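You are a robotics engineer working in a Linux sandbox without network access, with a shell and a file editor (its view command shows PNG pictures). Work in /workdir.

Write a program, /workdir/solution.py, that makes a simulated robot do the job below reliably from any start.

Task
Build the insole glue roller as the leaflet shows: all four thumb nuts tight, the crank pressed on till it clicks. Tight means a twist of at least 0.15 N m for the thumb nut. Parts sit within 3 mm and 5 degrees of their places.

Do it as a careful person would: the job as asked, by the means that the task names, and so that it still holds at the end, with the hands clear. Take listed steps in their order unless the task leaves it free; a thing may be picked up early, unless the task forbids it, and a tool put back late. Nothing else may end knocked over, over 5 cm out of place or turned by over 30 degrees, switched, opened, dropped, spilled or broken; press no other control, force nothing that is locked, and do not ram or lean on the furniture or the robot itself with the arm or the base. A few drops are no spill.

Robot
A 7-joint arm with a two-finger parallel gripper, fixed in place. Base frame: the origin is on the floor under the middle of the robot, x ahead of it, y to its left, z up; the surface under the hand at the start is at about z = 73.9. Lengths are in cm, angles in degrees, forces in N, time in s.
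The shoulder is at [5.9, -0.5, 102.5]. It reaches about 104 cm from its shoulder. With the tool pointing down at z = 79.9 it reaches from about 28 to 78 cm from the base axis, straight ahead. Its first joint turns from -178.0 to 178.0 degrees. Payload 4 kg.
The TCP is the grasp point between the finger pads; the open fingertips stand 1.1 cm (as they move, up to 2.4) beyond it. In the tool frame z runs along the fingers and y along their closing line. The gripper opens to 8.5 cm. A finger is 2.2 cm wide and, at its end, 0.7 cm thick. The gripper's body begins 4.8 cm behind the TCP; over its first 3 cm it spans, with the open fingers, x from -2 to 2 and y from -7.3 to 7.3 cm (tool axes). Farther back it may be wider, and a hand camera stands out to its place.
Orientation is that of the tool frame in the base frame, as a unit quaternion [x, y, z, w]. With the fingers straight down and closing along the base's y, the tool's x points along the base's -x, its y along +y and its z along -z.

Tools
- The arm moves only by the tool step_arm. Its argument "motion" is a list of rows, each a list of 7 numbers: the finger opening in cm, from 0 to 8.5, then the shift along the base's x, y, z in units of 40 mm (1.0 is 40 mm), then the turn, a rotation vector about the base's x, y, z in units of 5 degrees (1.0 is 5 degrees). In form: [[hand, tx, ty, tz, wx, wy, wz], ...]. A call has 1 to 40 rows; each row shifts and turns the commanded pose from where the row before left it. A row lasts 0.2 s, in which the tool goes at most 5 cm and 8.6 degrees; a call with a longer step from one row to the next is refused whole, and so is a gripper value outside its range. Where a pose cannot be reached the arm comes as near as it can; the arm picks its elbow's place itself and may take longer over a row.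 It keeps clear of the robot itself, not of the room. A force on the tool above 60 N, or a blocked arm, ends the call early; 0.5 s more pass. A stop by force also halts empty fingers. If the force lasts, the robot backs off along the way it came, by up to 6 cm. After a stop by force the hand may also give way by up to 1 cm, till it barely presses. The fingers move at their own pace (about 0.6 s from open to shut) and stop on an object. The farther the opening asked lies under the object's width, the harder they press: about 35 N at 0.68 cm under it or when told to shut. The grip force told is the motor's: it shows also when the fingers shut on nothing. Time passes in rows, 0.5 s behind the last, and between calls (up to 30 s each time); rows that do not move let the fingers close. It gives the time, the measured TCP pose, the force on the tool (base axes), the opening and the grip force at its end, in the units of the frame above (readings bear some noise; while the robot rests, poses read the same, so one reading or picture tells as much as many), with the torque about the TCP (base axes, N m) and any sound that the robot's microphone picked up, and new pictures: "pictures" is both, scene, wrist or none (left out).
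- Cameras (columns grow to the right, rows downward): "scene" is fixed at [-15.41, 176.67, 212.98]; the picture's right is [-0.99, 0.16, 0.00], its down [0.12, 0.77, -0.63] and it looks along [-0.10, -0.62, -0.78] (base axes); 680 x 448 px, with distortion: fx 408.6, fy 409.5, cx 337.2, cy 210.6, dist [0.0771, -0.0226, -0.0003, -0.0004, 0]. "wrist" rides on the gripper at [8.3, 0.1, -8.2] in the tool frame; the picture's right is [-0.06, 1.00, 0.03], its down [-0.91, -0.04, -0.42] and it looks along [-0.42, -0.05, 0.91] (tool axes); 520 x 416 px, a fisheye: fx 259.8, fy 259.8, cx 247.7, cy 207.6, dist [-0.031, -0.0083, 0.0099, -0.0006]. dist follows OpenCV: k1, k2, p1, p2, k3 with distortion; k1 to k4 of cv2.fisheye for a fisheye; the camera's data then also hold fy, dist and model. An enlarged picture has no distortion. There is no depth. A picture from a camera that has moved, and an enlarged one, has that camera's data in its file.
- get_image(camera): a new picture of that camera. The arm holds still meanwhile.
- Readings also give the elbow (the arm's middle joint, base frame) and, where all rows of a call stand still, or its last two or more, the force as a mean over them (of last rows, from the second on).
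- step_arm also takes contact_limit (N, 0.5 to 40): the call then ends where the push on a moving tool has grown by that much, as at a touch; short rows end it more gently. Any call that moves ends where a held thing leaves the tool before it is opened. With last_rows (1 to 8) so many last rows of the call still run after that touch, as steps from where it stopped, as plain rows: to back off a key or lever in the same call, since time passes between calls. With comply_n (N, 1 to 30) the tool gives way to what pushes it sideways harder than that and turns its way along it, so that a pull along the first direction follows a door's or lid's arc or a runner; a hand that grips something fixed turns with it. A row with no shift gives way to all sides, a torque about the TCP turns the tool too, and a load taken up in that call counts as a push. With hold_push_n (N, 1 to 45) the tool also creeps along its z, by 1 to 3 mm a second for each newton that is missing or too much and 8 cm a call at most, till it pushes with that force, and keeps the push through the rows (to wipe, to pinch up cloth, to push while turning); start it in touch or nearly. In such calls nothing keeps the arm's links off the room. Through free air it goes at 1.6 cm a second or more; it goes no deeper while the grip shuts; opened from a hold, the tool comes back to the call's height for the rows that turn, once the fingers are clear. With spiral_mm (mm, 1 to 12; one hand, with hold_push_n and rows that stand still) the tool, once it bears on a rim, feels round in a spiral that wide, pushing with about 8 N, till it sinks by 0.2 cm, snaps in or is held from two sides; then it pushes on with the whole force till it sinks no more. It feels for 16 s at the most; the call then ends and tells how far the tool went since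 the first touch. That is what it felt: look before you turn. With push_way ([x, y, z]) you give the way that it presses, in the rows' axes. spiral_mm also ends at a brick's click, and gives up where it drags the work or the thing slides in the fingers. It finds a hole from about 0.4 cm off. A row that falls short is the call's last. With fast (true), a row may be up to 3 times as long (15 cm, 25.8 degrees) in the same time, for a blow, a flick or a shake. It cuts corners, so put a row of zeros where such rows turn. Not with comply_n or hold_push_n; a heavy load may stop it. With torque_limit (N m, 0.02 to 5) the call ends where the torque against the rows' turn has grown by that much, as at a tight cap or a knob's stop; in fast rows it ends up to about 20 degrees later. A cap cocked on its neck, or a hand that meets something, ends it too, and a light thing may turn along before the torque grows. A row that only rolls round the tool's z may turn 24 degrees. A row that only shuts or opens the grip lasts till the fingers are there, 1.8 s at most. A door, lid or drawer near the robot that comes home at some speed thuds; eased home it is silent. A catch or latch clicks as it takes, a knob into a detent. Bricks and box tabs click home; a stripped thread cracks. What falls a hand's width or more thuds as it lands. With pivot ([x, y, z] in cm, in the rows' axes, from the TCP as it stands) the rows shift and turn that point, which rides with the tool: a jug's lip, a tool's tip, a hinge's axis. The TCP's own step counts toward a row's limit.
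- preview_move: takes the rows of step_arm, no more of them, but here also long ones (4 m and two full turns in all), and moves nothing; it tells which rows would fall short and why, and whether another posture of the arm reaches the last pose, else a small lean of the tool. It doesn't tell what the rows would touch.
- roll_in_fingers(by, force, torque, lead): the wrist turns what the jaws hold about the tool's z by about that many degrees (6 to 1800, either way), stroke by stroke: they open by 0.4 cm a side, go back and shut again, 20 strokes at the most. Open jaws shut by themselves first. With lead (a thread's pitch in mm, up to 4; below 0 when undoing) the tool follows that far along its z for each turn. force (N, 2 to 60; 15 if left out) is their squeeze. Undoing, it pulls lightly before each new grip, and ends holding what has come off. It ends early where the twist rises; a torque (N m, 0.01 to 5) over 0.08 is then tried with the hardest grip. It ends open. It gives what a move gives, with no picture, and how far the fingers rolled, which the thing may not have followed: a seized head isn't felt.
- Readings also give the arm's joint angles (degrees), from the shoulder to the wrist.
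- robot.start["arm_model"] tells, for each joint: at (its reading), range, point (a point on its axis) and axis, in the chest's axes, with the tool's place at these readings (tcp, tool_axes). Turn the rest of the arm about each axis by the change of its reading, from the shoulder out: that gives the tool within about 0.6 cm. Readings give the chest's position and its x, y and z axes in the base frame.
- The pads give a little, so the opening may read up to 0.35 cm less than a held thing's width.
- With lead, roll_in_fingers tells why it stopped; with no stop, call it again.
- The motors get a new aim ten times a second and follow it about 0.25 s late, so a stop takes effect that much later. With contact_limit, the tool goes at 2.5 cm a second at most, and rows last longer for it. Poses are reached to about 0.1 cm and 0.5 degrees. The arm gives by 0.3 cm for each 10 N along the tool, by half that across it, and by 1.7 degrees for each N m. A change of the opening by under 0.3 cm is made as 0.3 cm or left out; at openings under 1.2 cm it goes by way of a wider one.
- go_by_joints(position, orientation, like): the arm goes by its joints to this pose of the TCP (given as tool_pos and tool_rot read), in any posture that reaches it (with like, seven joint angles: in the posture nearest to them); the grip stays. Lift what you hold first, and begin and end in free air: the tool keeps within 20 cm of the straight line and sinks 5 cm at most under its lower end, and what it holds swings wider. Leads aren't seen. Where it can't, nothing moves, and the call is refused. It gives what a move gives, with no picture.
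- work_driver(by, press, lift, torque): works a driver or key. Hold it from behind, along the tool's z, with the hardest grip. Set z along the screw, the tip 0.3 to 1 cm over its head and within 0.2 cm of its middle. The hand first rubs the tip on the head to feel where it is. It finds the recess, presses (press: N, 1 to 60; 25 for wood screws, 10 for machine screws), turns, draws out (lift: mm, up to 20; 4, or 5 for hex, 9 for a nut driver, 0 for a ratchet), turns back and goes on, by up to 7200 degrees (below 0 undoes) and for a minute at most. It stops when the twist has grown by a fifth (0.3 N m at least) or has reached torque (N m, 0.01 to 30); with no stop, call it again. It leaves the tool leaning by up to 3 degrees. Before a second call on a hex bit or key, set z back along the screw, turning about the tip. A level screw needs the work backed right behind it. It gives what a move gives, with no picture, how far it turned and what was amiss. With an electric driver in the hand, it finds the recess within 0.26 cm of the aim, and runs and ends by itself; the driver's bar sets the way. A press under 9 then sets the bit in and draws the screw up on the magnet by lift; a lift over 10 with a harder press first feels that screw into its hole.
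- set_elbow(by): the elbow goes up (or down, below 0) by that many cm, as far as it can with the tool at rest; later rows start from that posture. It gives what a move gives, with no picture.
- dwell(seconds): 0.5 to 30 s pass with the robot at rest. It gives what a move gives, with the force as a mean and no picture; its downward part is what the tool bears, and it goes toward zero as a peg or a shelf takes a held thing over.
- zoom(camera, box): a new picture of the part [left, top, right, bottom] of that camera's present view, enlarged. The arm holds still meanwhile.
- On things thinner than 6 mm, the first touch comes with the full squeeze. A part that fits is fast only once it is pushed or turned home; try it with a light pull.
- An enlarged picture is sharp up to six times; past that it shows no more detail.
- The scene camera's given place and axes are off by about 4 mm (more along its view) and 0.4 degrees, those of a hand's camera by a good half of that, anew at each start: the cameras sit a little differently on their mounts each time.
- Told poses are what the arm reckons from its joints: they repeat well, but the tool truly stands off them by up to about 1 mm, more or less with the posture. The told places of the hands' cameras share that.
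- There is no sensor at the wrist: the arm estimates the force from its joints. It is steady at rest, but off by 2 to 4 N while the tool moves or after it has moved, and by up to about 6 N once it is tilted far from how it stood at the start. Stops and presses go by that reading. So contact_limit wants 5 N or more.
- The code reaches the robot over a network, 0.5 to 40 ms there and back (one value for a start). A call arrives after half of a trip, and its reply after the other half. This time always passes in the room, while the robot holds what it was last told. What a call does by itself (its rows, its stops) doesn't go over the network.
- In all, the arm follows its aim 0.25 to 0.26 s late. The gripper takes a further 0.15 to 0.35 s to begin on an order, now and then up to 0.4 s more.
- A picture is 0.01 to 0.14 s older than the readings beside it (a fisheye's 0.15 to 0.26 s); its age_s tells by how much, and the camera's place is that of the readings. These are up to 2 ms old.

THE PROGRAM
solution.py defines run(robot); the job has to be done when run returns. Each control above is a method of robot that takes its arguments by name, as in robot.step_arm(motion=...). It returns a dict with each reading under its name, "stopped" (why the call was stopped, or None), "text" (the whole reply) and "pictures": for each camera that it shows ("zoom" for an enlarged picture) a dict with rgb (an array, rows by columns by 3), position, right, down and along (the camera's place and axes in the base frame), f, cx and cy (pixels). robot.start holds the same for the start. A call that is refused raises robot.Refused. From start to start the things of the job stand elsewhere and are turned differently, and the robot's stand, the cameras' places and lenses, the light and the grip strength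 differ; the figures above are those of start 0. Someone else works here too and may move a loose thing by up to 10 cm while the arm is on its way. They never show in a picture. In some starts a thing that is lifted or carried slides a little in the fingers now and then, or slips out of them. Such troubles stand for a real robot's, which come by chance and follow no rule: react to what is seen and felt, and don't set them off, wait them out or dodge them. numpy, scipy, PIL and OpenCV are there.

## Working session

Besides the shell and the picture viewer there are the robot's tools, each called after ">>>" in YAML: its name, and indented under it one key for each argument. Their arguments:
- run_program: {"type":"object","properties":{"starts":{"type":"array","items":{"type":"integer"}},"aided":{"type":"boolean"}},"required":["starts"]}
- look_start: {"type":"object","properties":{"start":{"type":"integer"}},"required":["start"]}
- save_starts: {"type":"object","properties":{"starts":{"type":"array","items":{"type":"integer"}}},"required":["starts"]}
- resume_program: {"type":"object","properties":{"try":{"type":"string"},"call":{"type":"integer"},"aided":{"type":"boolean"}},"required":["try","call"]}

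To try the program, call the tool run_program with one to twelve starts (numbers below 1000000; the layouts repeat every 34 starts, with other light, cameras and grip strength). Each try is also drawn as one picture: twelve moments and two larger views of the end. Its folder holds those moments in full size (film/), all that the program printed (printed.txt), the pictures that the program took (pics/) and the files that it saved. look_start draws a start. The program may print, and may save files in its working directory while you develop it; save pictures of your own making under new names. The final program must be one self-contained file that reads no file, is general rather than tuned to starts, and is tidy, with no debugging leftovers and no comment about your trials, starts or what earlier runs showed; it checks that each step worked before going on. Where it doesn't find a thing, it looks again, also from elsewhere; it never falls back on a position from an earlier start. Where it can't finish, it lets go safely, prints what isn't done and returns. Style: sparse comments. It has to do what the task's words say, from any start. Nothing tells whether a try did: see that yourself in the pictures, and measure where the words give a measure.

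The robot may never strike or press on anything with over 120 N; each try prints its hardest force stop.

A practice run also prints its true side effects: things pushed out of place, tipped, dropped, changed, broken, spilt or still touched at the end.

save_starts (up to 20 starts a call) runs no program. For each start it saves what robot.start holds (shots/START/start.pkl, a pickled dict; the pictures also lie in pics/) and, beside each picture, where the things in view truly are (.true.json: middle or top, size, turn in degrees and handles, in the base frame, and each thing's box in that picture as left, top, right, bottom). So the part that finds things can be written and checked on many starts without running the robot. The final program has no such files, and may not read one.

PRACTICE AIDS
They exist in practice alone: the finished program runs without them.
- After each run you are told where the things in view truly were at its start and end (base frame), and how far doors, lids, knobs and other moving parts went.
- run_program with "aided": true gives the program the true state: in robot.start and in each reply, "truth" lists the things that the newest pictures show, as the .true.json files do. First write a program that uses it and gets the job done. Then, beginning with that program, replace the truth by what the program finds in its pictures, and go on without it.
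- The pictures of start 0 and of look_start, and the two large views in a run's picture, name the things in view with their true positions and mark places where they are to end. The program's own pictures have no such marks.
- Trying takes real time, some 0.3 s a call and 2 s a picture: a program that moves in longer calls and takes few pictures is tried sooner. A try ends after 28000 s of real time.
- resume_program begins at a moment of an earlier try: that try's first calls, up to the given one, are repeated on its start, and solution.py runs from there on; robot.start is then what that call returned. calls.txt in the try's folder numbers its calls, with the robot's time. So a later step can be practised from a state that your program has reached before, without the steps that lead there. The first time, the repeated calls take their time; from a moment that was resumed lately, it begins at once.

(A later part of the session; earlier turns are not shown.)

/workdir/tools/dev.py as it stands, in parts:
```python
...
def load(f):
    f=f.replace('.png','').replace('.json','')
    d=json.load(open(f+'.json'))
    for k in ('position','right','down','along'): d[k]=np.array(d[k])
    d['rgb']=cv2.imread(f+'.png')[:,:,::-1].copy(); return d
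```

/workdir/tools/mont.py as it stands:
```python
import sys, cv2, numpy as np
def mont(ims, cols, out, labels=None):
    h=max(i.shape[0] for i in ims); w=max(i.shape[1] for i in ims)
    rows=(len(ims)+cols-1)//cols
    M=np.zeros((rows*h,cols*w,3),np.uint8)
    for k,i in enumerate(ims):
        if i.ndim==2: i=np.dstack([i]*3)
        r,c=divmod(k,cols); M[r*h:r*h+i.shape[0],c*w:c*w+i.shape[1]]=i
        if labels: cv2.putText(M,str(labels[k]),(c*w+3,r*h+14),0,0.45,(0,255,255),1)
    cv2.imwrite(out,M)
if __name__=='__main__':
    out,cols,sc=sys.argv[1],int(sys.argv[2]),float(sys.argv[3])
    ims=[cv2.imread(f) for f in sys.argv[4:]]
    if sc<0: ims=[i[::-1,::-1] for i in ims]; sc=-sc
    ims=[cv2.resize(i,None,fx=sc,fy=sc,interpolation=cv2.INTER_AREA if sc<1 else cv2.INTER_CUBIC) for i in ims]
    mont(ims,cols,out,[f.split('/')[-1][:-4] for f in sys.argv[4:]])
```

```bash
cd /workdir && cat src/70_build.py src/80_main.py; cat tools/devwrap.py tools/b.sh
```

```text
# ---------------------------------------------------------------- handling parts

class Handler(Scout):
    """Takes parts, carries them and puts them down."""

    def take(self, kind, plan):
        """Returns False where the plan has to be made anew because something has been moved."""
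        arm, thing, grip = self.arm, plan.pick.target, plan.grip
        hold, back = inv(thing.pose) @ plan.pick.tool, shift(kind.draw * thing.pose[:3, 0])
        arm.grip = OPEN
        self.travel(back @ plan.pick.tool)
        if self.observe():
            return False
        arm.move(self.raised(back @ plan.pick.tool, 8), 2, rest=2)
        if not self.relocate(thing):
            self.bench.things.remove(thing)
        tool = thing.pose @ hold
        if thing not in self.bench.things or norm((tool - plan.pick.tool)[:3] * (4, 4, 4, 1)) > 0.5:
            return False
        arm.grip = min(OPEN, grip.width + 2 * plan.pick.gap)
        arm.move(self.raised(back @ tool, 8), rest=2)
        if arm.lower(back @ tool) or (kind.draw and arm.feel(line(arm.aim, tool, 0.3))):
            raise Trouble(f"the hand met something on its way to the {kind.name}")
        arm.set_grip(grip.width - kind.squeeze, 6)
        self.bench.things.remove(thing)
        self.load, self.grip = kind, grip
        self.check_hold()
        self.seen = self.load_seen()
        if kind.draw and arm.feel(line(arm.aim, back @ tool, 0.3), 15):
            raise Trouble(f"the {kind.name} does not come off its peg")
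        return True

    def holds(self):
        return abs(self.arm.opening - self.grip.width) < 0.35 and self.arm.reading["gripper_force"] > 1

    def check_hold(self):
        if not self.holds():
            raise Trouble(f"the {self.load.name} is not in the fingers")

    def load_seen(self):
        """Where the camera sees the load in the tool's frame, or None."""
        arm, shape = self.arm, self.load.shape
        pose, axes = arm.pose @ inv(self.grip.pose), arm.pose[:3, :3]
        picture = arm.zoom(apply(pose, shape.hull), 25)
        slid = picture.search(shape, pose, lattice(0.12, 1.5 * axes[:, 0], 1.5 * axes[:, 2]),
                              np.outer(np.arange(-30, 31, 3), axes[:, 1]), 0.15)[1]
        slack = (0.5, 0.1, 0.5, 0 if self.load.rolls else 1, 10, 0.3)
        poses = [fit([picture], shape, start, slack, axes) for start in (pose, slid)]
        scores = [picture.support(shape, found) + 0.06 * (found is poses[0]) for found in poses]
        seen = poses[np.argmax(scores)]
        log('  inhand', apply(inv(arm.pose) @ seen, shape.centre) - apply(inv(arm.pose) @ pose, shape.centre), turn_between(pose, seen) @ axes, np.array(scores), arm.opening, arm.reading['gripper_force'])
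        return inv(arm.pose) @ seen if max(scores) > 0.45 else None

    def look_at_load(self):
        """Corrects the grip by how far the part has slid in the fingers since it was last seen."""
        self.check_hold()
        shape, before, now = self.load.shape, self.seen, self.load_seen()
        if before is None or now is None:
            self.seen = before if now is None else now
            return
        centre = apply(inv(self.grip.pose), shape.centre)
        slide = (apply(now, shape.centre) - apply(before, shape.centre)) * (X + Z)
        ray, level = unit(centre - self.arm.mount[:3, 3]), np.cross(Y, self.arm.pose[2, :3])
        slide -= ray * np.clip((slide @ level) / (ray @ level), -0.2, 0.2)  # depth is seen poorly; slides go downward
        tip = turn_between(before, now)[1]
        tip *= abs(tip) > 0.7 + 4 / shape.radius
        if norm(slide) > 0.1 or tip:
            log('  SLID', slide, tip)
            self.seen = now
            self.grip = self.grip._replace(pose=self.grip.pose @ inv(shift(slide) @ turn(tip * Y, centre)))

    def look_at_base(self):
        """Follows the base if it has moved; small differences are more likely errors of the single view."""
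        thing = self.bench.base
        old = thing.pose
        if not (self.relocate(thing, 0.6) or self.relocate(thing, 11)):
            raise Trouble("the base is not where it was")
        log('  base', d6(old, thing.pose)[[0, 1, 5]])
        if norm(thing.hull - apply(old, BASE.hull), axis=1).max() < 0.35:
            thing.pose = old

    def let_go(self, gap):
        arm = self.arm
        arm.set_grip(max(arm.opening, self.grip.width if self.load else 0) + 2 * gap, 5)
        self.load = None
        arm.move(shift(1.5 * Z) @ arm.aim, 0.6)
        arm.move(self.raised(arm.aim), 2)

    def set_down(self, stop):
        arm, kind = self.arm, self.load
        pose = stop.tool @ inv(self.grip.pose)
        self.travel(stop.tool)
        self.look_at_load()
        arm.move(self.raised(pose @ self.grip.pose, 8), 2)
        arm.lower(pose @ self.grip.pose, beyond=0.3, limit=6)
        self.check_hold()
        self.let_go(stop.gap)
        self.bench.add(Thing(kind, stop.target))

    def fetch(self, kind):
        """Gets a part of this kind into the hand in a grip that suits a seat, and returns that seat's stop."""
        for _ in range(10):
            if not self.bench.all(kind):
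                self.survey([kind], self.arm.aim[:3, 3], [kind])
            if not self.bench.all(kind):
                raise Trouble(f"no {kind.name} is to be seen")
            direct = self.planner.to_seat(kind)
            plan = direct or self.planner.to_table(kind)
            if not plan:
                raise Trouble(f"the {kind.name} cannot be got at")
            log(kind.name, 'direct' if direct else 'RELAY', 'cost', plan.grip.cost, plan.pick.cost, plan.place.cost, 'w', plan.grip.width, 'tilt', angle(plan.pick.tool[:3, 2], -Z), 'drop', plan.place.drop)
            if self.take(kind, plan):
                if direct:
                    return plan.place
                self.set_down(plan.place)
        raise Trouble(f"the {kind.name} cannot be got hold of")

    def free_hand(self):
        """After trouble: puts down what the fingers still hold, or else opens them, and lifts the hand."""
        arm, kind = self.arm, self.load
        if kind and self.holds():
            arm.move(self.raised(arm.aim), 1)
            spots = self.planner.free_spots(kind, arm.aim[:3, 3])
            stops = (self.planner.park(kind, self.grip, spots, rest) for rest in kind.rests)
            stop = next((stop for stop in stops if stop is not NOWHERE), None)
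            if not stop:
                raise Trouble(f"there is no place to put the {kind.name} down")
            self.set_down(stop)
        else:
            self.let_go(0.4)


# ---------------------------------------------------------------- building

class Builder(Handler):
    """Puts the parts onto the base."""

    def aim_at_seat(self, stop):
        """Looks at the load and at the base from above the seat, and returns where the hand has to go."""
        back = shift(self.load.draw * self.bench.base.pose[:3, 0])
        self.travel(back @ stop.tool)
        self.look_at_base()
        self.look_at_load()
        obstacles = self.bench.obstacles(self.bench.base.centre)
        fresh = self.planner.seat(self.load, self.grip, obstacles, like=stop)
        if fresh is NOWHERE:
            raise Trouble(f"the {self.load.name} has slid too far in the fingers")
        self.arm.move(self.raised(back @ fresh.tool), 1)
        return fresh

    def lower_into(self, stop, least=0.0):
        """Threads the load onto its seat and lowers it as far as the hand can go."""
        arm, kind = self.arm, self.load
        entry = kind.entry - stop.target[2, 3] - kind.shape.low[2]
        for nudge in 0 * X, 0 * X, X, -X, Y, -Y:
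            stop = self.aim_at_seat(stop)
            tool, depth = shift(0.13 * unit((stop.tool[:3, :3] @ nudge) * (X + Y))) @ stop.tool, max(stop.drop, least)
            heights = [entry + 0.4, max(entry - 0.5, depth), depth + 0.5, depth or -0.25]
            path = [arm.aim]
            for height, pace in zip(heights, (0.5, 0.16, 0.5, 0.16)):
                if tool[2, 3] + height < path[-1][2, 3]:
                    path += line(path[-1], shift(height * Z) @ tool, pace)
            arm.feel(path)
            left = arm.pose[2, 3] - tool[2, 3]
            log('  left', left, 'want', depth, 'entry', entry, arm.force)
            self.check_hold()
            if left < depth + 0.4 or (kind.slides and left < min(entry - 0.8, 1.6)):
                return stop
            arm.move(self.raised(arm.aim), 1)
        raise Trouble(f"the {kind.name} does not go onto its seat")

    def off_seat(self, kind, seat):
        """How far short of its seat a part is seen, or None if it is not there."""
        pose, others = self.bench.base.pose @ seat, self.bench.bodies(self.bench.base.centre, 3)
        way, axes = X if kind.draw else Z, pose[:3, :3]
        picture = self.arm.zoom(apply(pose, kind.shape.hull), 25)
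        near = picture.search(kind.shape, pose, np.outer(np.arange(0, 3.1, 0.1), axes @ way), [0 * Z], 0.15, others)[1]
        poses = [fit([picture], kind.shape, start, (*(0.02 + 0.3 * way), 0, 0, 0.3), axes, others=others)
                 for start in (pose, near)]
        scores = [picture.support(kind.shape, found, others, 0.15) + 0.05 * (found is poses[0]) for found in poses]
        log('  seen', d6(pose, poses[np.argmax(scores)])[[0, 1, 2, 5]], np.array(scores))
        return (inv(pose) @ poses[np.argmax(scores)])[:3, 3] @ way if max(scores) > SURE else None

    def put_on(self, stop):
        kind = self.load
        stop = self.lower_into(stop)
        self.let_go(stop.gap)
        self.arm.set_grip(OPEN, 4)
        off = self.off_seat(kind, stop.target)
        if off is None:
            raise Trouble(f"the {kind.name} is not on its seat")
        if off > 0.45:
            self.bench.add(Thing(kind, shift(off * Z) @ self.bench.base.pose @ stop.target))
            raise Trouble(f"the {kind.name} has stuck above its seat")

    def screw_on(self, stop):
        """Sets the nut on its post, takes it anew along the post's axis and runs it down tight."""
        arm = self.arm
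        stop = self.lower_into(stop, NUT_FREE)
        arm.set_grip(self.grip.width + 1, 5)
        self.load = None
        reach = fingertip(self.grip.width) - 0.45
        middle = apply(self.bench.base.pose @ stop.target, (NUT_FREE + 0.9 + reach) * Z)
        arm.move(arm.leaned(hand_pose(middle, lean_and_yaw(arm.aim)[1]), reach), 0.5, rest=1)
        torque = 2 * TIGHT
        for _ in range(9):
            tight, off = arm.roll(1800, torque), self.off_seat(nut, stop.target)
            if off is None:
                raise Trouble("the thumb nut is not on its post")
            if tight and off < 0.3:
                return self.let_go(0.2)
            if tight:
                arm.roll(-270, torque)
            elif off < 0.05:
                torque = max(0.85 * torque, 1.3 * TIGHT)
        raise Trouble("a thumb nut does not get tight")

    def press_on(self, stop):
        """Slips the crank onto the shaft and pushes, step by step, till it clicks."""
        arm, axis = self.arm, self.bench.base.pose[:3, 0]
        back = shift(crank.draw * axis)
        for nudge in 0 * Z, Z, -Z, np.cross(Z, axis), np.cross(axis, Z):
            stop = self.aim_at_seat(stop)
            tool, arm.heard = shift(0.13 * nudge) @ stop.tool, ""
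            if not arm.lower(back @ tool):
                arm.feel(line(arm.aim, tool, 0.16))
                self.check_hold()
                log('  in', d6(tool, arm.pose), arm.force)
                if (arm.pose - tool)[:3, 3] @ axis < 1.1 and self.push_till_click(-axis):
                    break
                arm.move(back @ tool, 0.3)
            self.check_hold()
        else:
            raise Trouble("the crank does not click onto the shaft")
        arm.move(shift(ROLLER_PLAY * axis) @ arm.pose, 0.2, rest=2)
        arm.set_grip(self.grip.width + 0.8, 5)
        self.load = None
        arm.move(back @ tool, 0.5)
        arm.move(self.raised(arm.aim), 1.5, rest=2)
        self.off_seat(crank, stop.target)

    def push_till_click(self, way):
        arm = self.arm
        for step in [0.15] * 6 + [0.3] * 13:
            log('  push', arm.force @ way, (arm.aim - arm.pose)[:3, 3] @ way, arm.pose[:3, 3] @ way, arm.heard)
            if "snap" in arm.heard or "click" in arm.heard:
                return True
            if arm.force @ way < -50 or arm.follow([shift(step * way) @ arm.aim] * 2):
                break
        return False

    def build_in(self, kind):
        mount = {nut: self.screw_on, crank: self.press_on}.get(kind, self.put_on)
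        for tries_left in range(5, -1, -1):
            try:
                stop = self.fetch(kind)
                mount(stop)
                return self.bench.built.append((kind, stop.target))
            except Trouble as trouble:
                log('TROUBLE', trouble)
                if not tries_left:
                    raise
                self.free_hand()

    def build(self):
        self.find_base()
        self.survey(KINDS)
        log('missing', [k.name for k in KINDS if self.bench.missing(k)])
        for kind in ORDER:
            while self.bench.open_seats(kind):
                self.build_in(kind)


def run(robot):
    builder = Builder(robot)
    try:
        builder.build()
        print("The glue roller is built: all four thumb nuts are tight and the crank has clicked on.")
    except (Trouble, robot.Refused) as trouble:
        with suppress(Trouble, robot.Refused):
            builder.free_hand()
        left = ", ".join(f"{len(builder.bench.open_seats(k))} x {k.name}" for k in ORDER if builder.bench.open_seats(k))
        print(f"Stopped, because {trouble}. Not built in: {left}.")
    with suppress(Trouble, robot.Refused):
        builder.arm.move(builder.raised(builder.arm.aim, TRAVEL + 10))
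# ---- dev only: logging of calls, pictures and state
import pickle as _pk, time as _tm, os as _os
np.set_printoptions(precision=2,suppress=True,linewidth=200)
cv2.setNumThreads(1)
_LOG=open('log.txt','a',buffering=1); _N=[0]; _PICS={}
def log(*a): print(f'[{_N[0]}]',*[round(float(x),2) if isinstance(x,(float,np.floating)) else x for x in a],file=_LOG)
def d6(a,b): return np.r_[(inv(a)@b)[:3,3],turn_between(np.eye(4),inv(a)@b)]
_call=Arm.call
def _c(self,control,**k):
    r=_call(self,control,**k); _N[0]+=1
    if control=='zoom':
        p=self.picture(r['pictures']['zoom']); _pk.dump((_N[0],p.pose,p.f,p.centre,self.opening,p.blockers[0][1]),open('pics.pkl','ab'))
    extra=[l for l in r['text'].split('\n') if l.split(':')[0] not in ('time_s','tool_pos','tool_rot','force','torque','opening','gripper_force','joint angles','elbow','chest position','chest axes',"joints allow a turn about the tool's z of")]
    if control!='zoom': print(_N[0],control,len(k.get('motion',())),{a:b for a,b in k.items() if a!='motion'},r.get('time_s'),r.get('tool_pos'),r.get('force'),r.get('torque'),r.get('opening'),r.get('gripper_force'),r.get('joint angles'),' | '.join(extra)[:400],file=open('trace.txt','a'))
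    return r
Arm.call=_c
def snap(s,name='state'):
    b=s.bench
    _pk.dump(dict(n=_N[0],table=b.table,things=[(t.kind.name,t.pose,t.score) for t in b.things],built=[(k.name,[i for i,x in enumerate(k.seats) if x is seat][0]) for k,seat in b.built],leaflet=[(2*sh.high[0],p) for sh,p in b.leaflet],cells=b.cells.astype(np.int16),mount=s.arm.mount,told=s.arm.told_mount,lens={k:v for k,v in s.arm.lens.items() if k!='rgb'},shoulder=s.arm.shoulder,links=(s.arm.upper,s.arm.fore,s.arm.hand),aim=s.arm.aim,armgrip=s.arm.grip,load=s.load and s.load.name,grip=s.grip and tuple(s.grip),seen=s.seen,reading={k:v for k,v in s.arm.reading.items() if k not in('pictures','truth')}),open(name+'.pkl','ab'))
_id=Bench.identify
def _i(self,picture,near,fallen):
    t=_tm.time(); old=list(self.things); _id(self,picture,near,fallen); log('  identify',near[:2],[(x.kind.name,round(float(x.score),2)) for x in self.things if x not in old],'dropped' if any(x not in self.things for x in old) else '',_tm.time()-t)
Bench.identify=_i
def restore(s,f,n=None):
    sts=[]
    with open(f,'rb') as h:
        with suppress(EOFError):
            while True: sts.append(_pk.load(h))
    st=[x for x in sts if n is None or x['n']==n][-1]; KN={k.name:k for k in KINDS}; b=s.bench; _N[0]=st['n']
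    b.table=st['table']; b.things=[Thing(KN[n],p,c) for n,p,c in st['things']]; b.built=[(KN[n],KN[n].seats[i]) for n,i in st['built']]; b.leaflet=[(leaflet_shape(w),p) for w,p in st['leaflet']]; b.cells=st['cells'].astype(float)
    a=s.arm; a.mount=st['mount']; a.aim=st['aim']; a.grip=st['armgrip']; s.load=KN.get(st['load']); s.grip=st['grip'] and Grip(*st['grip']); a.reading=st['reading']; s.seen=st.get('seen')
class Resumed:
    def __init__(self,robot,run): self._r=robot; self.start=_pk.load(open(f'/workdir/runs/{run}/start.pkl','rb')); keep_start(self)
    def __getattr__(self,k): return getattr(self._r,k)
def keep_start(robot): _pk.dump(dict(robot.start),open('start.pkl','wb'))
_bi=Builder.build_in
def _b(self,kind):
    snap(self); log('SNAP',self.arm.reading['time_s']); _bi(self,kind)
Builder.build_in=_b
_run=run
def resume(robot,r,n):
    s=Builder(Resumed(robot,r)); restore(s,f'/workdir/runs/{r}/state.pkl',n); return s
def tr(a,name):
    r=a.robot.get_image(camera='wrist'); _N[0]+=1
    return [(t['centre'],t.get('yaw'),t['tilt']) for t in r['truth'] if name in t['name']]
def run(robot): keep_start(robot); _run(robot)
#!/bin/sh
cd /workdir; cat src/*.py tools/devwrap.py ${1:-tmp/exp.py} > solution.py; cd tmp && python ../solution.py; rm -f log.txt
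```

```bash
cd /workdir && for s in 1 23 27; do echo == $s; grep -n "left the tool" runs/019_start$s/trace.txt | cut -c1-140; done; python - <<'E'
import json,glob,collections
c=collections.Counter()
for f in glob.glob('/workdir/shots/*/pics/*.true.json')+glob.glob('/workdir/shots/*/*.true.json'):
    d=json.load(open(f))
    if isinstance(d,dict): d=d.get('things',d.get('truth',[]))
    for t in d: c[t['name']]+=1
print(c)
E
tail -25 runs/019_start1/trace.txt | cut -c1-260
```

```text
== 1
90:143 step_arm 27 {} 286.1 [51.41, 25.42, 97.09] [-0.8, -1.5, 0.9] [0.17, 0.07, -0.16] 4.65 0.1 [17.6, 33.9, -20.1, 75.9, 11.5, 72.5, 57.8]
== 23
226:337 step_arm 6 {} 656.3 [64.2, 33.01, 76.01] [-1.6, -1.5, 1.3] [0.09, -0.13, -0.02] 1.8 2.3 [33.9, 65.6, 12.5, 49.2, -12.3, 66.2, 21.5] 
323:482 step_arm 17 {} 1438.9 [54.39, 54.49, 85.15] [1.2, -1.8, -0.9] [0.19, 0.07, -0.04] 1.55 0.1 [38.8, 61.6, -15.7, 44.0, 3.9, 64.4, 43.5
393:577 step_arm 32 {} 1623.6 [51.35, 41.11, 90.77] [2.4, -0.5, -0.3] [-0.08, 0.42, -0.02] 1.73 0.0 [70.5, 33.8, 30.9, 114.0, 17.2, -7.5, -3
403:592 step_arm 17 {} 1648.2 [58.47, 44.82, 90.9] [0.3, -2.0, -1.1] [0.36, 0.13, 0.03] 1.65 0.1 [39.4, 63.4, -5.0, 26.0, 4.4, 90.7, 3.6] st
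== 27
57:94 step_arm 26 {} 188.8 [28.81, -24.45, 89.07] [-0.2, -2.4, -2.2] [0.43, -0.05, -0.07] 1.05 0.1 [-18.1, 18.2, 36.6, 121.2, -15.1, 45.1, 6
207:308 step_arm 6 {} 619.9 [34.13, -31.09, 76.18] [0.3, -1.5, 1.4] [0.35, 0.01, 0.05] 1.68 4.1 [-30.1, 41.7, 26.1, 112.6, -32.7, 32.9, 18.5
328:484 step_arm 23 {} 1437.4 [59.57, -36.83, 93.7] [1.2, -3.2, 1.2] [0.57, 0.12, 0.05] 1.71 0.0 [-29.5, 53.2, 15.9, 43.0, -12.9, 84.9, -18.
Counter({'buffer sleeve': 264, 'bottom bearing': 148, 'bearing cover': 146, 'middle bearing': 144, 'glue roller base': 74, 'glue trough': 74, 'ribbed roller': 74, 'feed plate': 74, 'rubber roller': 74, 'top bridge': 74, 'thumb nut': 38})
265 step_arm 3 {} 458.7 [23.89, 36.61, 104.46] [-1.9, -0.2, 1.6] [-0.11, -0.3, -0.11] 8.51 0.1 [84.0, 1.8, 22.0, 108.1, -2.7, 52.4, 4.6] mean force: [-1.6, -0.26, 1.58]
267 step_arm 18 {} 463.1 [46.65, 0.66, 104.46] [-0.2, 1.9, -0.2] [-0.13, 0.01, -0.11] 8.51 0.1 [45.7, 1.3, 47.3, 108.9, -3.0, 52.3, 5.4] mean force: [-0.31, 1.65, -0.19]
268 step_arm 3 {} 464.2 [46.65, 0.71, 104.45] [-0.9, -0.2, 0.3] [0.05, -0.11, -0.12] 8.51 0.1 [45.8, 1.3, 47.1, 108.9, -2.5, 52.3, 3.9] mean force: [-0.94, 0.4, 0.0]
271 step_arm 12 {} 467.4 [68.51, 4.77, 104.43] [-1.7, 0.7, -1.2] [-0.17, -0.23, -0.26] 8.51 0.1 [27.4, 35.8, 45.5, 67.5, -31.0, 69.3, 20.2] mean force: [-1.63, 0.5, -1.03]
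272 step_arm 3 {} 468.5 [68.49, 4.77, 104.56] [-1.3, -0.8, 0.4] [0.17, -0.14, -0.01] 8.51 0.0 [27.8, 35.6, 45.7, 67.8, -30.6, 68.9, 20.0] mean force: [-1.42, -0.64, 0.24]
274 step_arm 15 {} 472.2 [57.74, 35.33, 104.5] [-2.2, -1.2, 1.0] [0.21, -0.32, -0.06] 8.51 0.1 [54.7, 34.3, 39.1, 67.7, -26.0, 67.5, 17.1] mean force: [-2.29, -1.04, 1.11]
275 step_arm 3 {} 473.3 [57.77, 35.3, 104.48] [-0.6, -2.4, 1.0] [0.45, -0.08, -0.05] 8.51 0.0 [54.1, 34.2, 38.6, 67.7, -26.5, 67.6, 18.0] mean force: [-0.84, -1.84, 1.08]
278 step_arm 15 {} 477.1 [33.12, 56.41, 104.49] [-0.9, -0.8, 1.6] [0.13, -0.06, -0.05] 8.51 0.0 [80.5, 32.8, 30.7, 67.9, -20.6, 65.7, 14.1] mean force: [-0.82, -1.07, 1.46]
279 step_arm 3 {} 478.3 [33.22, 56.48, 104.46] [-0.2, -1.1, 1.5] [0.29, 0.01, -0.25] 8.51 0.0 [80.4, 32.9, 30.7, 67.7, -20.6, 65.8, 14.1] mean force: [-0.2, -1.17, 1.4]
281 step_arm 15 {} 482.0 [27.23, 24.96, 104.5] [-1.3, -1.0, 0.0] [0.17, -0.16, -0.03] 8.51 0.1 [88.6, -11.9, 32.3, 118.5, 9.7, 54.1, -9.7] mean force: [-1.25, -1.18, 0.46]
282 step_arm 3 {} 483.1 [27.12, 24.86, 104.48] [-0.5, -1.0, -1.0] [0.12, -0.06, 0.01] 8.51 0.0 [88.6, -12.5, 31.8, 119.0, 10.2, 53.6, -9.9] mean force: [-0.62, -0.72, -0.94]
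285 step_arm 12 {} 486.3 [37.12, 9.87, 104.45] [-0.7, 0.7, -1.1] [-0.17, -0.16, -0.15] 8.51 0.0 [73.0, -15.8, 43.4, 119.3, 16.8, 55.0, -17.1] mean force: [-0.77, 0.4, -0.9]
286 step_arm 3 {} 487.4 [37.03, 9.95, 104.43] [1.2, 1.4, -0.5] [-0.12, 0.09, -0.07] 8.51 0.0 [73.0, -15.3, 43.3, 118.9, 16.5, 55.5, -17.5] mean force: [1.08, 1.52, -0.5]
288 step_arm 13 {} 490.7 [36.45, -11.82, 104.47] [-0.3, -0.5, 1.1] [0.02, -0.06, -0.07] 8.51 0.0 [51.6, -21.4, 52.8, 118.9, 26.1, 59.3, -28.8] mean force: [-0.36, -0.37, 0.92]
289 step_arm 3 {} 491.9 [36.37, -11.86, 104.46] [-2.0, 0.0, 1.1] [-0.04, -0.24, -0.09] 8.51 0.1 [51.0, -21.6, 52.0, 119.3, 26.6, 59.1, -29.4] mean force: [-2.03, -0.02, 1.09]
292 step_arm 12 {} 495.4 [58.01, -16.64, 104.39] [-2.2, 0.8, 0.7] [-0.13, -0.18, -0.02] 8.51 0.1 [119.7, -32.2, 113.6, 86.1, 38.0, 64.9, -27.2] mean force: [-1.8, 0.99, 0.76]
293 step_arm 3 {} 496.5 [58.05, -16.73, 104.52] [0.0, 0.0, 1.6] [-0.11, 0.2, 0.03] 8.51 0.1 [119.5, -32.4, 113.3, 85.8, 38.0, 65.1, -26.5] mean force: [-0.06, -0.09, 1.62]
296 step_arm 12 {} 499.7 [78.05, -9.66, 104.56] [-0.2, -1.1, 0.8] [0.14, -0.04, -0.04] 8.51 0.1 [156.4, -55.4, 121.9, 35.2, 50.0, 84.6, -13.3] mean force: [0.01, -0.92, 0.68]
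297 step_arm 3 {} 500.9 [78.04, -9.6, 104.46] [-0.6, 1.5, 1.0] [-0.23, 0.01, -0.01] 8.51 0.0 [156.4, -55.6, 121.7, 35.0, 49.9, 84.7, -12.9] mean force: [-0.77, 0.67, 1.25]
299 step_arm 15 {} 504.4 [76.51, 17.15, 104.4] [-0.1, -1.3, -1.5] [0.16, -0.06, 0.06] 8.51 0.0 [175.5, -62.3, 94.4, 35.6, 75.6, 92.8, -18.0] out of reach, approached as far as the arm can: row 10 (row 10: joint 1 at its end (1 is at the shoulder); short by 2.3
302 step_arm 5 {} 509.2 [76.51, 17.16, 104.41] [-0.2, -1.3, -1.6] [0.16, -0.09, 0.08] 8.51 0.1 [175.5, -62.3, 94.4, 35.5, 75.5, 92.8, -17.9] mean force: [-0.21, -1.38, -1.54]
303 step_arm 5 {} 510.3 [76.51, 16.95, 104.98] [-2.7, 0.7, 3.9] [-0.16, -0.06, -0.15] 8.51 0.2 [175.1, -61.1, 97.0, 35.7, 72.6, 91.7, -17.5] out of reach, approached as far as the arm can: row 3 (row 3: joint 1 at its end (1 is at the shoulder); short by 0.5 c
304 step_arm 5 {} 511.8 [76.5, 16.95, 104.98] [-2.6, 0.9, 3.9] [-0.19, -0.05, -0.16] 8.51 0.1 [175.1, -61.1, 97.0, 35.7, 72.6, 91.7, -17.5] mean force: [-2.66, 0.8, 3.97]
305 step_arm 5 {} 512.9 [76.56, 16.85, 105.43] [-0.2, 0.6, 0.7] [-0.09, 0.22, -0.08] 8.51 0.0 [175.7, -60.9, 97.2, 34.4, 72.7, 92.3, -17.3] out of reach, approached as far as the arm can: row 3 (row 3: joint 1 at its end (1 is at the shoulder); short by 0.5 cm
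306 step_arm 1 {} 513.6 [76.56, 16.85, 105.42] [-0.2, 0.5, 0.7] [-0.1, 0.2, -0.08] 8.51 0.1 [175.7, -60.9, 97.2, 34.4, 72.7, 92.3, -17.3] mean force: [-0.22, 0.5, 0.64]
```

```bash
cd /workdir && cat tools/off.py tools/ed.py; cat tmp/t_reach.py; python - <<'E'
import pickle
s=pickle.load(open('/workdir/runs/019_start1/start.pkl','rb'))
print(s['arm_model']['range'],s['joint angles']); print(s['text'][:900])
E
```

```text
import sys,glob,pickle,time; sys.path.insert(0,'/workdir/tools')
from mont import mont
for _f in sorted(glob.glob('/workdir/src/*.py')): exec(compile(open(_f).read(),_f,'exec'))
np.set_printoptions(precision=2,suppress=True,linewidth=200)
def data(s): return pickle.load(open(sorted(glob.glob(f'/workdir/runs/00[89]_start{s}/data.pkl'))[0],'rb'))
STARTS=[2,9,33,20,32,30,14,23,19,4,8,28,16,29]
def mk(d,k): return Picture(k['rgb'],k['pose'],k['f'],k['centre'],k['fisheye'],[(gripper_shape(round(k['opening'],1)),k['pose']@inv(d['mount']))])
def draw(p,items,im=None,col=(0,255,255)):
    im=p.rgb[:,:,::-1].copy() if im is None else im
    for s,T in items:
        for u in p.project(p.edges_of(s,T)[0]): cv2.circle(im,tuple(np.rint(u*16).astype(int)),8,col,-1,cv2.LINE_AA,4)
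    return im
def wide(d,k,f=300,n=520):
    p=mk(d,k); r,c=np.indices((n,n)); ray=np.dstack([(c-n/2)/f,(r-n/2)/f,np.ones((n,n))])
    m=p.project(apply(p.pose,ray)).astype(np.float32)
    return Picture(cv2.remap(p.rgb,m,None,cv2.INTER_CUBIC),p.pose,f,(n/2,n/2),None,p.blockers)
def loadall(f):
    out=[]
    with open(f,'rb') as h:
        while True:
            try: out.append(pickle.load(h))
            except EOFError: return out
def runpics(r):
    fs=sorted((f for f in glob.glob(f'/workdir/runs/{r}/pics/*zoom.png') if '/000_' not in f),key=lambda f:int(f.split('/')[-1].split('_')[0]))
    return {m[0]:(lambda f=f,m=m:Picture(cv2.imread(f)[:,:,::-1].copy(),m[1],m[2],m[3],None,[(gripper_shape(round(m[4],1)),m[5])])) for f,m in list(zip(fs[::-1],loadall(f'/workdir/runs/{r}/pics.pkl')[::-1]))[::-1]}
KN={k.name:k for k in KINDS}
def bench_of(st):
    b=Bench(st['table']); b.things=[Thing(KN[n],p,s) for n,p,s in st['things']]; b.built=[(KN[n],KN[n].seats[i]) for n,i in st['built']]; b.leaflet=[(leaflet_shape(w),p) for w,p in st['leaflet']]; b.cells=st['cells'].astype(float); return b
def log(*a): pass
def d6(a,b): return np.r_[(inv(a)@b)[:3,3],turn_between(np.eye(4),inv(a)@b)]
class FakeRobot:
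    def __init__(self,s): self.start=pickle.load(open(f'/workdir/shots/{s}/start.pkl','rb'))
import glob
def F(f): return f if '/' in f else glob.glob(f'/workdir/src/{f}*')[0]
def sub(f,*pairs):
    f=F(f); s=open(f).read()
    for a,b in zip(pairs[::2],pairs[1::2]):
        assert s.count(a)==1,(f,a,s.count(a)); s=s.replace(a,b)
    open(f,'w').write(s)
def cut(f,a,b,new):
    f=F(f); s=open(f).read(); i=s.index(a); j=s.index(b,i+1) if b else len(s)
    open(f,'w').write(s[:i]+new+s[j:])
exec(open('/workdir/tools/off.py').read())
import json
def layout(s):
    th=[t for n in ('scene','wrist') for t in json.load(open(f'/workdir/shots/{s}/pics/000_{n}.true.json'))['things']]
    t=[t for t in th if 'base' in t['name']][0]; tab=t['foot_top_z'][0]
    b=Bench(tab); b.add(Thing(base,shift(*t['centre'][:2],tab)@turn(t['yaw']*Z)@shift(0,1.45,0))); return b,Arm(FakeRobot(s)),th
if __name__=='__main__':
  for s in range(34):
    b,a,_=layout(s); pl=Planner(a,b); B=b.base.pose; tl=[]
    for seat in nut.seats:
        c=(B@seat)[:3,3]+.9*Z
        tl.append([next(t for t in range(60) if a.reaches(shift(up*Z)@hand_pose(c,a.azimuth(c),t)@shift(0,0,.5-fingertip(2.4)),.5)) for up in (0.8,2.3)])
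    b.built=[(k,x) for k in ORDER[:-1] for x in k.seats]; ob=b.obstacles(B[:3,3]); ok=[]
    for g in sorted(crank.grips,key=lambda g:g.cost):
        tool=B@crank.seats[0]@g.pose
        if a.reaches(tool) and a.reaches(shift(2.3*B[:3,0])@tool) and crank.fits_hand(g) and pl.room(tool,g.width+.6,ob)>.3:
            z=g.pose[:3,2]; ok.append((g.width,round(np.degrees(np.arctan2(z[1],-z[2]))),round(np.degrees(np.arcsin(-z[0]))),'o' if g.pose[0,0]>0 else 'i'))
    print(s,round(norm((B[:3,3]-a.shoulder)[:2])),round(wrap(bearing(B[:3,0])-a.azimuth(B[:3,3]))),[t for t in tl if t[1]],len(ok),*[' '.join(map(str,o))+';' for o in ok[:3]])
[[-175.0, 175.0], [-126.0, 126.0], [-175.0, 175.0], [2.0, 145.0], [-175.0, 175.0], [-117.0, 117.0], [-175.0, 175.0]] [12.7, 18.4, -27.5, 97.8, 9.0, 66.1, 137.3]
time_s: 0.0
tool_pos: [39.39, 22.33, 98.91]
tool_rot: [0.001, 1.0, 0.001, -0.001]
force: [0.0, 0.0, 0.0]
torque: [0.0, 0.0, 0.0]
opening: 8.51
gripper_force: 0.2
joint angles: [12.7, 18.4, -27.5, 97.8, 9.0, 66.1, 137.3]
elbow: [18.82, 2.3, 142.49]
chest position: [-0.0, 0.0, 102.48]
chest axes: [[1.0, 0.0001, 0.0], [-0.0001, 1.0, 0.0], [0.0, 0.0, 1.0]]
```

```bash
cd /workdir && cat > tmp/exp.py <<'E'
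def run(robot):
    print(robot.start['joint angles'],robot.start['elbow'])
    for k in range(3):
        r=robot.set_elbow(by=30); print(r['time_s'],r['joint angles'],r['elbow'],r['tool_pos'],r['stopped'],r['text'].split('chest axes')[-1][60:300])
    r=robot.go_by_joints(position=r['tool_pos'],orientation=r['tool_rot'],like=[-8,50,0,35,0,80,0]); print(r['time_s'],r['joint angles'],r['elbow'],r['tool_pos'],r['stopped'],r['text'].split('chest axes')[-1][60:400])
E
sh tools/b.sh; sed -n 295,299p runs/019_start1/calls.txt | cut -c1-100
```

```text
295 496.7 s zoom
296 499.7 s step_arm
297 500.9 s step_arm
298 500.9 s zoom
299 504.4 s step_arm
```

>>> resume_program:
  try: "019_start1"
  call: 293
  aided: true

```text
start 1: the program ran to its end; ended at 510 s after 4 calls; force stops 0; side effects: gr shelf on the floor; picture: runs/020_start1/film.png
truly, at the start (base frame, cm): glue roller base middle [56.8, 35.5, 80.9], turned -142.0 degrees; glue trough middle [37.7, 31.8, 74.2], turned -60.0 degrees; bottom bearing middle [29.0, 32.9, 74.7], turned 34.0 degrees; bottom bearing middle [55.0, 4.7, 74.7], turned -40.0 degrees; ribbed roller middle [42.3, 51.5, 76.1], turned -148.0 degrees; feed plate middle [46.2, 15.3, 76.1], turned -30.0 degrees; middle bearing middle [67.4, -13.6, 75.3], turned -162.0 degrees; middle bearing middle [67.8, 14.6, 75.3], turned -108.0 degrees; rubber roller middle [48.4, 56.6, 76.1], turned 32.0 degrees; bearing cover middle [83.3, -0.4, 73.9], turned -102.0 degrees; bearing cover middle [60.5, 24.6, 73.9], turned -45.0 degrees; buffer sleeve middle [73.3, 33.0, 74.1], turned 161.0 degrees; buffer sleeve middle [76.1, 29.7, 74.1], turned -117.0 degrees; buffer sleeve middle [54.9, 17.9, 74.1], turned -165.0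 degrees; top bridge middle [25.6, 56.2, 73.6], turned -85.0 degrees; thumb nut middle [59.2, 3.9, 73.8], turned -25.0 degrees
truly, at the end (base frame, cm): glue roller base middle [56.8, 35.5, 80.9], turned -142.0 degrees; glue trough middle [57.7, 34.4, 75.8], turned -142.0 degrees; bottom bearing middle [51.6, 29.6, 76.3], turned -142.0 degrees; bottom bearing middle [63.9, 39.2, 76.3], turned -142.0 degrees; ribbed roller middle [57.0, 33.7, 77.8], turned 128.0 degrees; feed plate middle [38.9, 7.4, 1.7], turned 119.0 degrees; middle bearing middle [67.4, -13.6, 75.3], turned -162.0 degrees; middle bearing middle [67.8, 14.6, 75.3], turned -108.0 degrees; rubber roller middle [48.4, 56.6, 76.1], turned 32.0 degrees; bearing cover middle [83.3, -0.4, 73.9], turned -102.0 degrees; bearing cover middle [60.5, 24.6, 73.9], turned -45.0 degrees; buffer sleeve middle [73.3, 33.0, 74.1], turned 161.0 degrees; buffer sleeve middle [76.1, 29.7, 74.1], turned -117.0 degrees; buffer sleeve middle [54.9, 17.9, 74.1], turned -165.0 degrees; top bridge middle [25.6, 56.2, 73.6], turned -85.0 degrees; thumb nut middle [59.2, 3.9, 73.8], turned -25.0 degrees
[119.5, -32.4, 113.3, 85.8, 38.0, 65.1, -26.5] [18.12, -18.53, 138.3]
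499.2 [152.9, -20.4, 171.4, 84.7, 2.7, 57.0, 1.6] [19.8, -5.01, 142.0] [58.1, -16.75, 104.54] None 
500.0 [152.8, -20.4, 171.3, 84.7, 2.8, 57.0, 1.5] [19.8, -5.01, 142.0] [58.08, -16.76, 104.51] None 
500.8 [152.8, -20.4, 171.3, 84.7, 2.8, 57.0, 1.5] [19.79, -5.11, 141.89] [58.09, -16.76, 104.51] None 
510.1 [-33.2, 22.1, -22.5, 83.8, 11.6, 57.7, -8.1] [18.79, -9.0, 141.48] [58.1, -16.78, 104.51] None
```

```bash
cd /workdir && cat tools/kindlog.py; python tools/kindlog.py 019 sleeve 'inhand|left' | cut -c1-150 | head -60; grep -h "opening\|inhand" runs/012_start*/log.txt | tail -5
```

```text
import sys,glob,re
# kindlog.py run kindword pattern
for d in sorted(glob.glob(f'/workdir/runs/{sys.argv[1]}*')):
    cur='';out=[]
    for l in open(d+'/log.txt'):
        if ' cost ' in l: cur=l
        m=re.search(sys.argv[3],l)
        if sys.argv[2] in cur and m: out.append(' '.join(g for g in m.groups() if g))
    print(d.split('start')[-1],'|'.join(out))
1 
10 |||||||||||
21 
23 |||||||||||
27 |||||||||||||
30 |||||||||||||||||||||||
32 |||||||||||
9 |||||||||||
[47]   inhand [ 0.1  -0.03 -0.02] [-0.41  0.58 -0.01] [0.84 0.8 ] 0.29
[62]   inhand [-0.09 -0.03 -0.03] [-0.13  0.34  0.18] [0.82 0.78] 5.8
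[80]   inhand [-0.09  0.01  0.1 ] [0.11 0.2  0.07] [1.02 0.98] 1.8
[98]   inhand [0.05 0.01 0.03] [-0.25  0.33  0.11] [1.03 0.99] 1.8
[104]   inhand [ 0.09 -0.02  0.06] [0.12 0.48 0.11] [1.02 0.98] 1.8
```

```bash
cd /workdir && python tools/kindlog.py 019 sleeve 'inhand.*\[([\d. ]+)\] ([\d.]+) ([\d.]+)|left (\S+)' | cut -c1-420; echo; python tools/kindlog.py 019 nut 'inhand.*\[([\d. ]+)\] ([\d.]+) ([\d.]+)|left (\S+)' | cut -c1-300;  grep -n -A3 -B3 "TROUBLE" runs/019_start30/log.txt | cut -c1-170 | head -40
```

```text
1 
10 1.   0.93 1.68 2.0|1.   0.95 1.68 1.9|-0.21|0.99 0.93 1.68 2.3|1.   0.94 1.68 2.7|-0.03|1.05 0.99 1.68 3.2|1.03 0.98 1.68 3.1|-0.09|1.06 1.   1.68 1.3|1.04 0.98 1.68 1.4|-0.18
21 
23 1.02 0.96 1.73 2.9|1.01 0.95 1.68 2.8|-0.15|1.02 0.96 1.73 3.3|1.02 0.96 1.73 3.6|-0.12|1.02 0.96 1.8 2.3|1.   0.95 1.68 3.1|0.08|1.01 0.95 1.73 3.2|1.01 0.96 1.73 3.8|0.02
27 1.01 0.96 1.68 1.8|1.02 0.94 1.68 2.1|-0.13|1.02 0.96 1.68 4.1|1.03 0.97 1.68 3.2|-0.1|1.02 0.96 1.71 2.8|1.01 0.95 1.71 3.5|-0.15|1.01 0.96 1.68 3.7|1.01 0.96 1.68 3.8|2.84|1.   0.95 1.8 7.5|0.01
30 1.01 0.96 1.64 1.9|1.   0.94 1.64 1.4|-0.16|1.   0.94 1.72 3.7|0.99 0.93 1.72 3.1|-0.16|1.02 0.96 1.68 1.1|1.   0.94 1.68 1.1|-0.26|1.   0.94 1.72 3.3|1.   0.94 1.72 3.5|0.07|0.9  0.85 1.76 3.9|1.02 0.96 1.72 3.5|1.52|0.91 0.85 1.76 7.1|0.99 0.93 1.76 7.0|1.39|0.92 0.86 1.68 1.8|1.01 0.95 1.68 1.2|1.31|0.89 0.83 1.8 6.6|1.03 0.98 1.8 6.3|1.48
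32 1.01 0.95 1.73 2.1|1.02 0.92 1.67 3.3|-0.05|1.02 0.93 1.67 2.8|1.   0.95 1.67 3.0|-0.22|1.01 0.95 1.67 3.2|0.97 0.93 1.67 3.4|-0.1|1.   0.94 1.64 2.3|0.99 0.93 1.64 2.3|-0.05
9 1.01 0.95 1.68 2.0|0.99 0.93 1.68 2.6|-0.2|1.01 0.96 1.71 4.2|0.98 0.92 1.71 3.6|-0.19|1.02 0.95 1.68 3.0|0.96 0.9  1.68 2.3|-0.06|1.   0.94 1.71 2.4|0.95 0.89 1.71 3.2|-0.01

1 
10 1.03 0.96 2.31 28.8|1.   0.95 2.31 29.2|0.85|1.03 0.97 2.43 32.1|1.02 0.96 2.43 31.8|0.88|1.02 0.96 2.49 32.4|1.02 0.96 2.49 32.2|0.86|1.02 0.96 2.31 25.7|1.02 0.95 2.31 25.7|0.88
21 
23 1.03 0.97 2.33 22.9|1.03 0.97 2.33 23.0|0.9|1.02 0.97 2.33 23.2|1.01 0.95 2.33 22.8|0.87|1.02 0.96 2.48 30.8|1.02 0.96 2.48 30.6|0.84|1.03 0.97 2.45 30.7|the|0.94 0.91 2.35 23.2|0.95 0.89 2.35 23.6|0.95 0.95 2.33 23.1|0.84 0.78 2.33 23.1|1.89|0.84 0.79 2.33 22.3|1.88|0.83 0.86 2.33 23.3|1.65|0.86
27 1.03 0.97 2.49 37.4|1.03 0.97 2.49 36.9|0.91|1.04 0.98 2.31 29.4|1.03 0.97 2.31 30.0|0.8|1.03 0.97 2.31 29.9|1.02 0.96 2.31 29.8|0.87|1.03 0.97 2.43 37.0|the|1.02 0.96 2.31 29.3|1.02 0.97 2.31 29.4|0.82
30 
32 1.03 0.97 2.32 22.7|1.03 0.97 2.32 22.0|0.85|1.03 0.97 2.48 37.4|1.02 0.96 2.48 37.3|0.86|1.02 0.96 2.48 37.0|1.03 0.97 2.48 36.7|0.83
9 1.04 0.97 2.32 29.9|1.   0.94 2.32 29.6|0.82|1.03 0.97 2.32 29.5|0.92 0.85 2.32 29.1|0.85|1.03 0.97 2.49 37.2|1.   0.94 2.49 36.8|0.79|1.03 0.97 2.32 29.0|0.85 0.79 2.32 29.5|0.9
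137-[303]   inhand [-0.11 -0.01  0.07] [-0.02 -0.88 -0.  ] [1.   0.94] 1.68 1.1
138-[303]   SLID [ 0.   -0.01  0.  ] -3.46
139-[305]   left -0.26 want 0 entry 4.78 [0.7 1.7 1.8]
140:[305] TROUBLE the buffer sleeve is not in the fingers
141-[308] buffer sleeve direct cost 0.0 0.01 0.56 w 1.8 tilt 0.0 drop 0
142-[309]   settle [ 0.06 -0.03 -0.01 -0.39 -0.13 -0.21]
143-[314]   settle [-0.01  0.03  0.07 -0.1   0.1   0.13]
--
197-[406]   SLID [ 0.   -0.01 -0.01] -3.54
198-[408]   left 0.07 want 0 entry 4.78 [-0.1  1.3  3.9]
199-[413]   seen [ 0.01 -0.03  1.91  0.  ] [0.85 0.98]
200:[413] TROUBLE the buffer sleeve has stuck above its seat
201-[416] buffer sleeve direct cost 0.0 0.79 0.75 w 1.8 tilt 0.0 drop 0
202-[417]   settle [-0.01  0.04 -0.02  0.29  0.22 -0.26]
203-[420]   identify [ 50.15 -56.61] []  0.12
--
207-[430]   inhand [-0.05 -0.    0.09] [0.08 0.23 0.  ] [1.02 0.96] 1.72 3.5
208-[434]   left 1.52 want 0 entry 4.78 [0.3 0.9 1.8]
209-[439]   seen [-0.    0.02  2.01 -0.  ] [0.89 0.99]
210:[439] TROUBLE the buffer sleeve has stuck above its seat
211-[442] buffer sleeve direct cost 0.0 0.79 0.76 w 1.8 tilt 0.0 drop 0
212-[443]   settle [-0.08  0.09  0.07 -0.21  0.1   0.3 ]
213-[451]   inhand [-0.08 -0.01  0.16] [-0.14  1.55 -0.01] [0.91 0.85] 1.76 7.1
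--
216-[455]   inhand [-0.04  0.01  0.11] [ 0.26 -1.56 -0.  ] [0.99 0.93] 1.76 7.0
217-[459]   left 1.39 want 0 entry 4.78 [0.7 1.4 1.7]
218-[464]   seen [-0.   -0.    1.99  0.  ] [0.91 0.98]
219:[464] TROUBLE the buffer sleeve has stuck above its seat
220-[467] buffer sleeve direct cost 0.0 0.79 0.75 w 1.8 tilt 0.0 drop 0
221-[468]   settle [-0.11  0.   -0.02  0.15 -0.2   0.25]
222-[476]   inhand [-0.2  -0.01  0.23] [0.02 3.34 0.  ] [0.92 0.86] 1.68 1.8
--
226-[480]   SLID [ 0.   -0.01  0.06] -3.71
227-[483]   left 1.31 want 0 entry 4.78 [1.9 1.4 1.8]
228-[488]   seen [ 0.01 -0.02  1.92  0.  ] [0.73 0.88]
229:[488] TROUBLE the buffer sleeve has stuck above its seat
230-[491] buffer sleeve direct cost 0.0 0.8 0.76 w 1.8 tilt 0.0 drop 0
231-[492]   settle [-0.06  0.04  0.08 -0.13 -0.19 -0.01]
232-[495]   identify [ 50.04 -56.62] []  0.11
--
```

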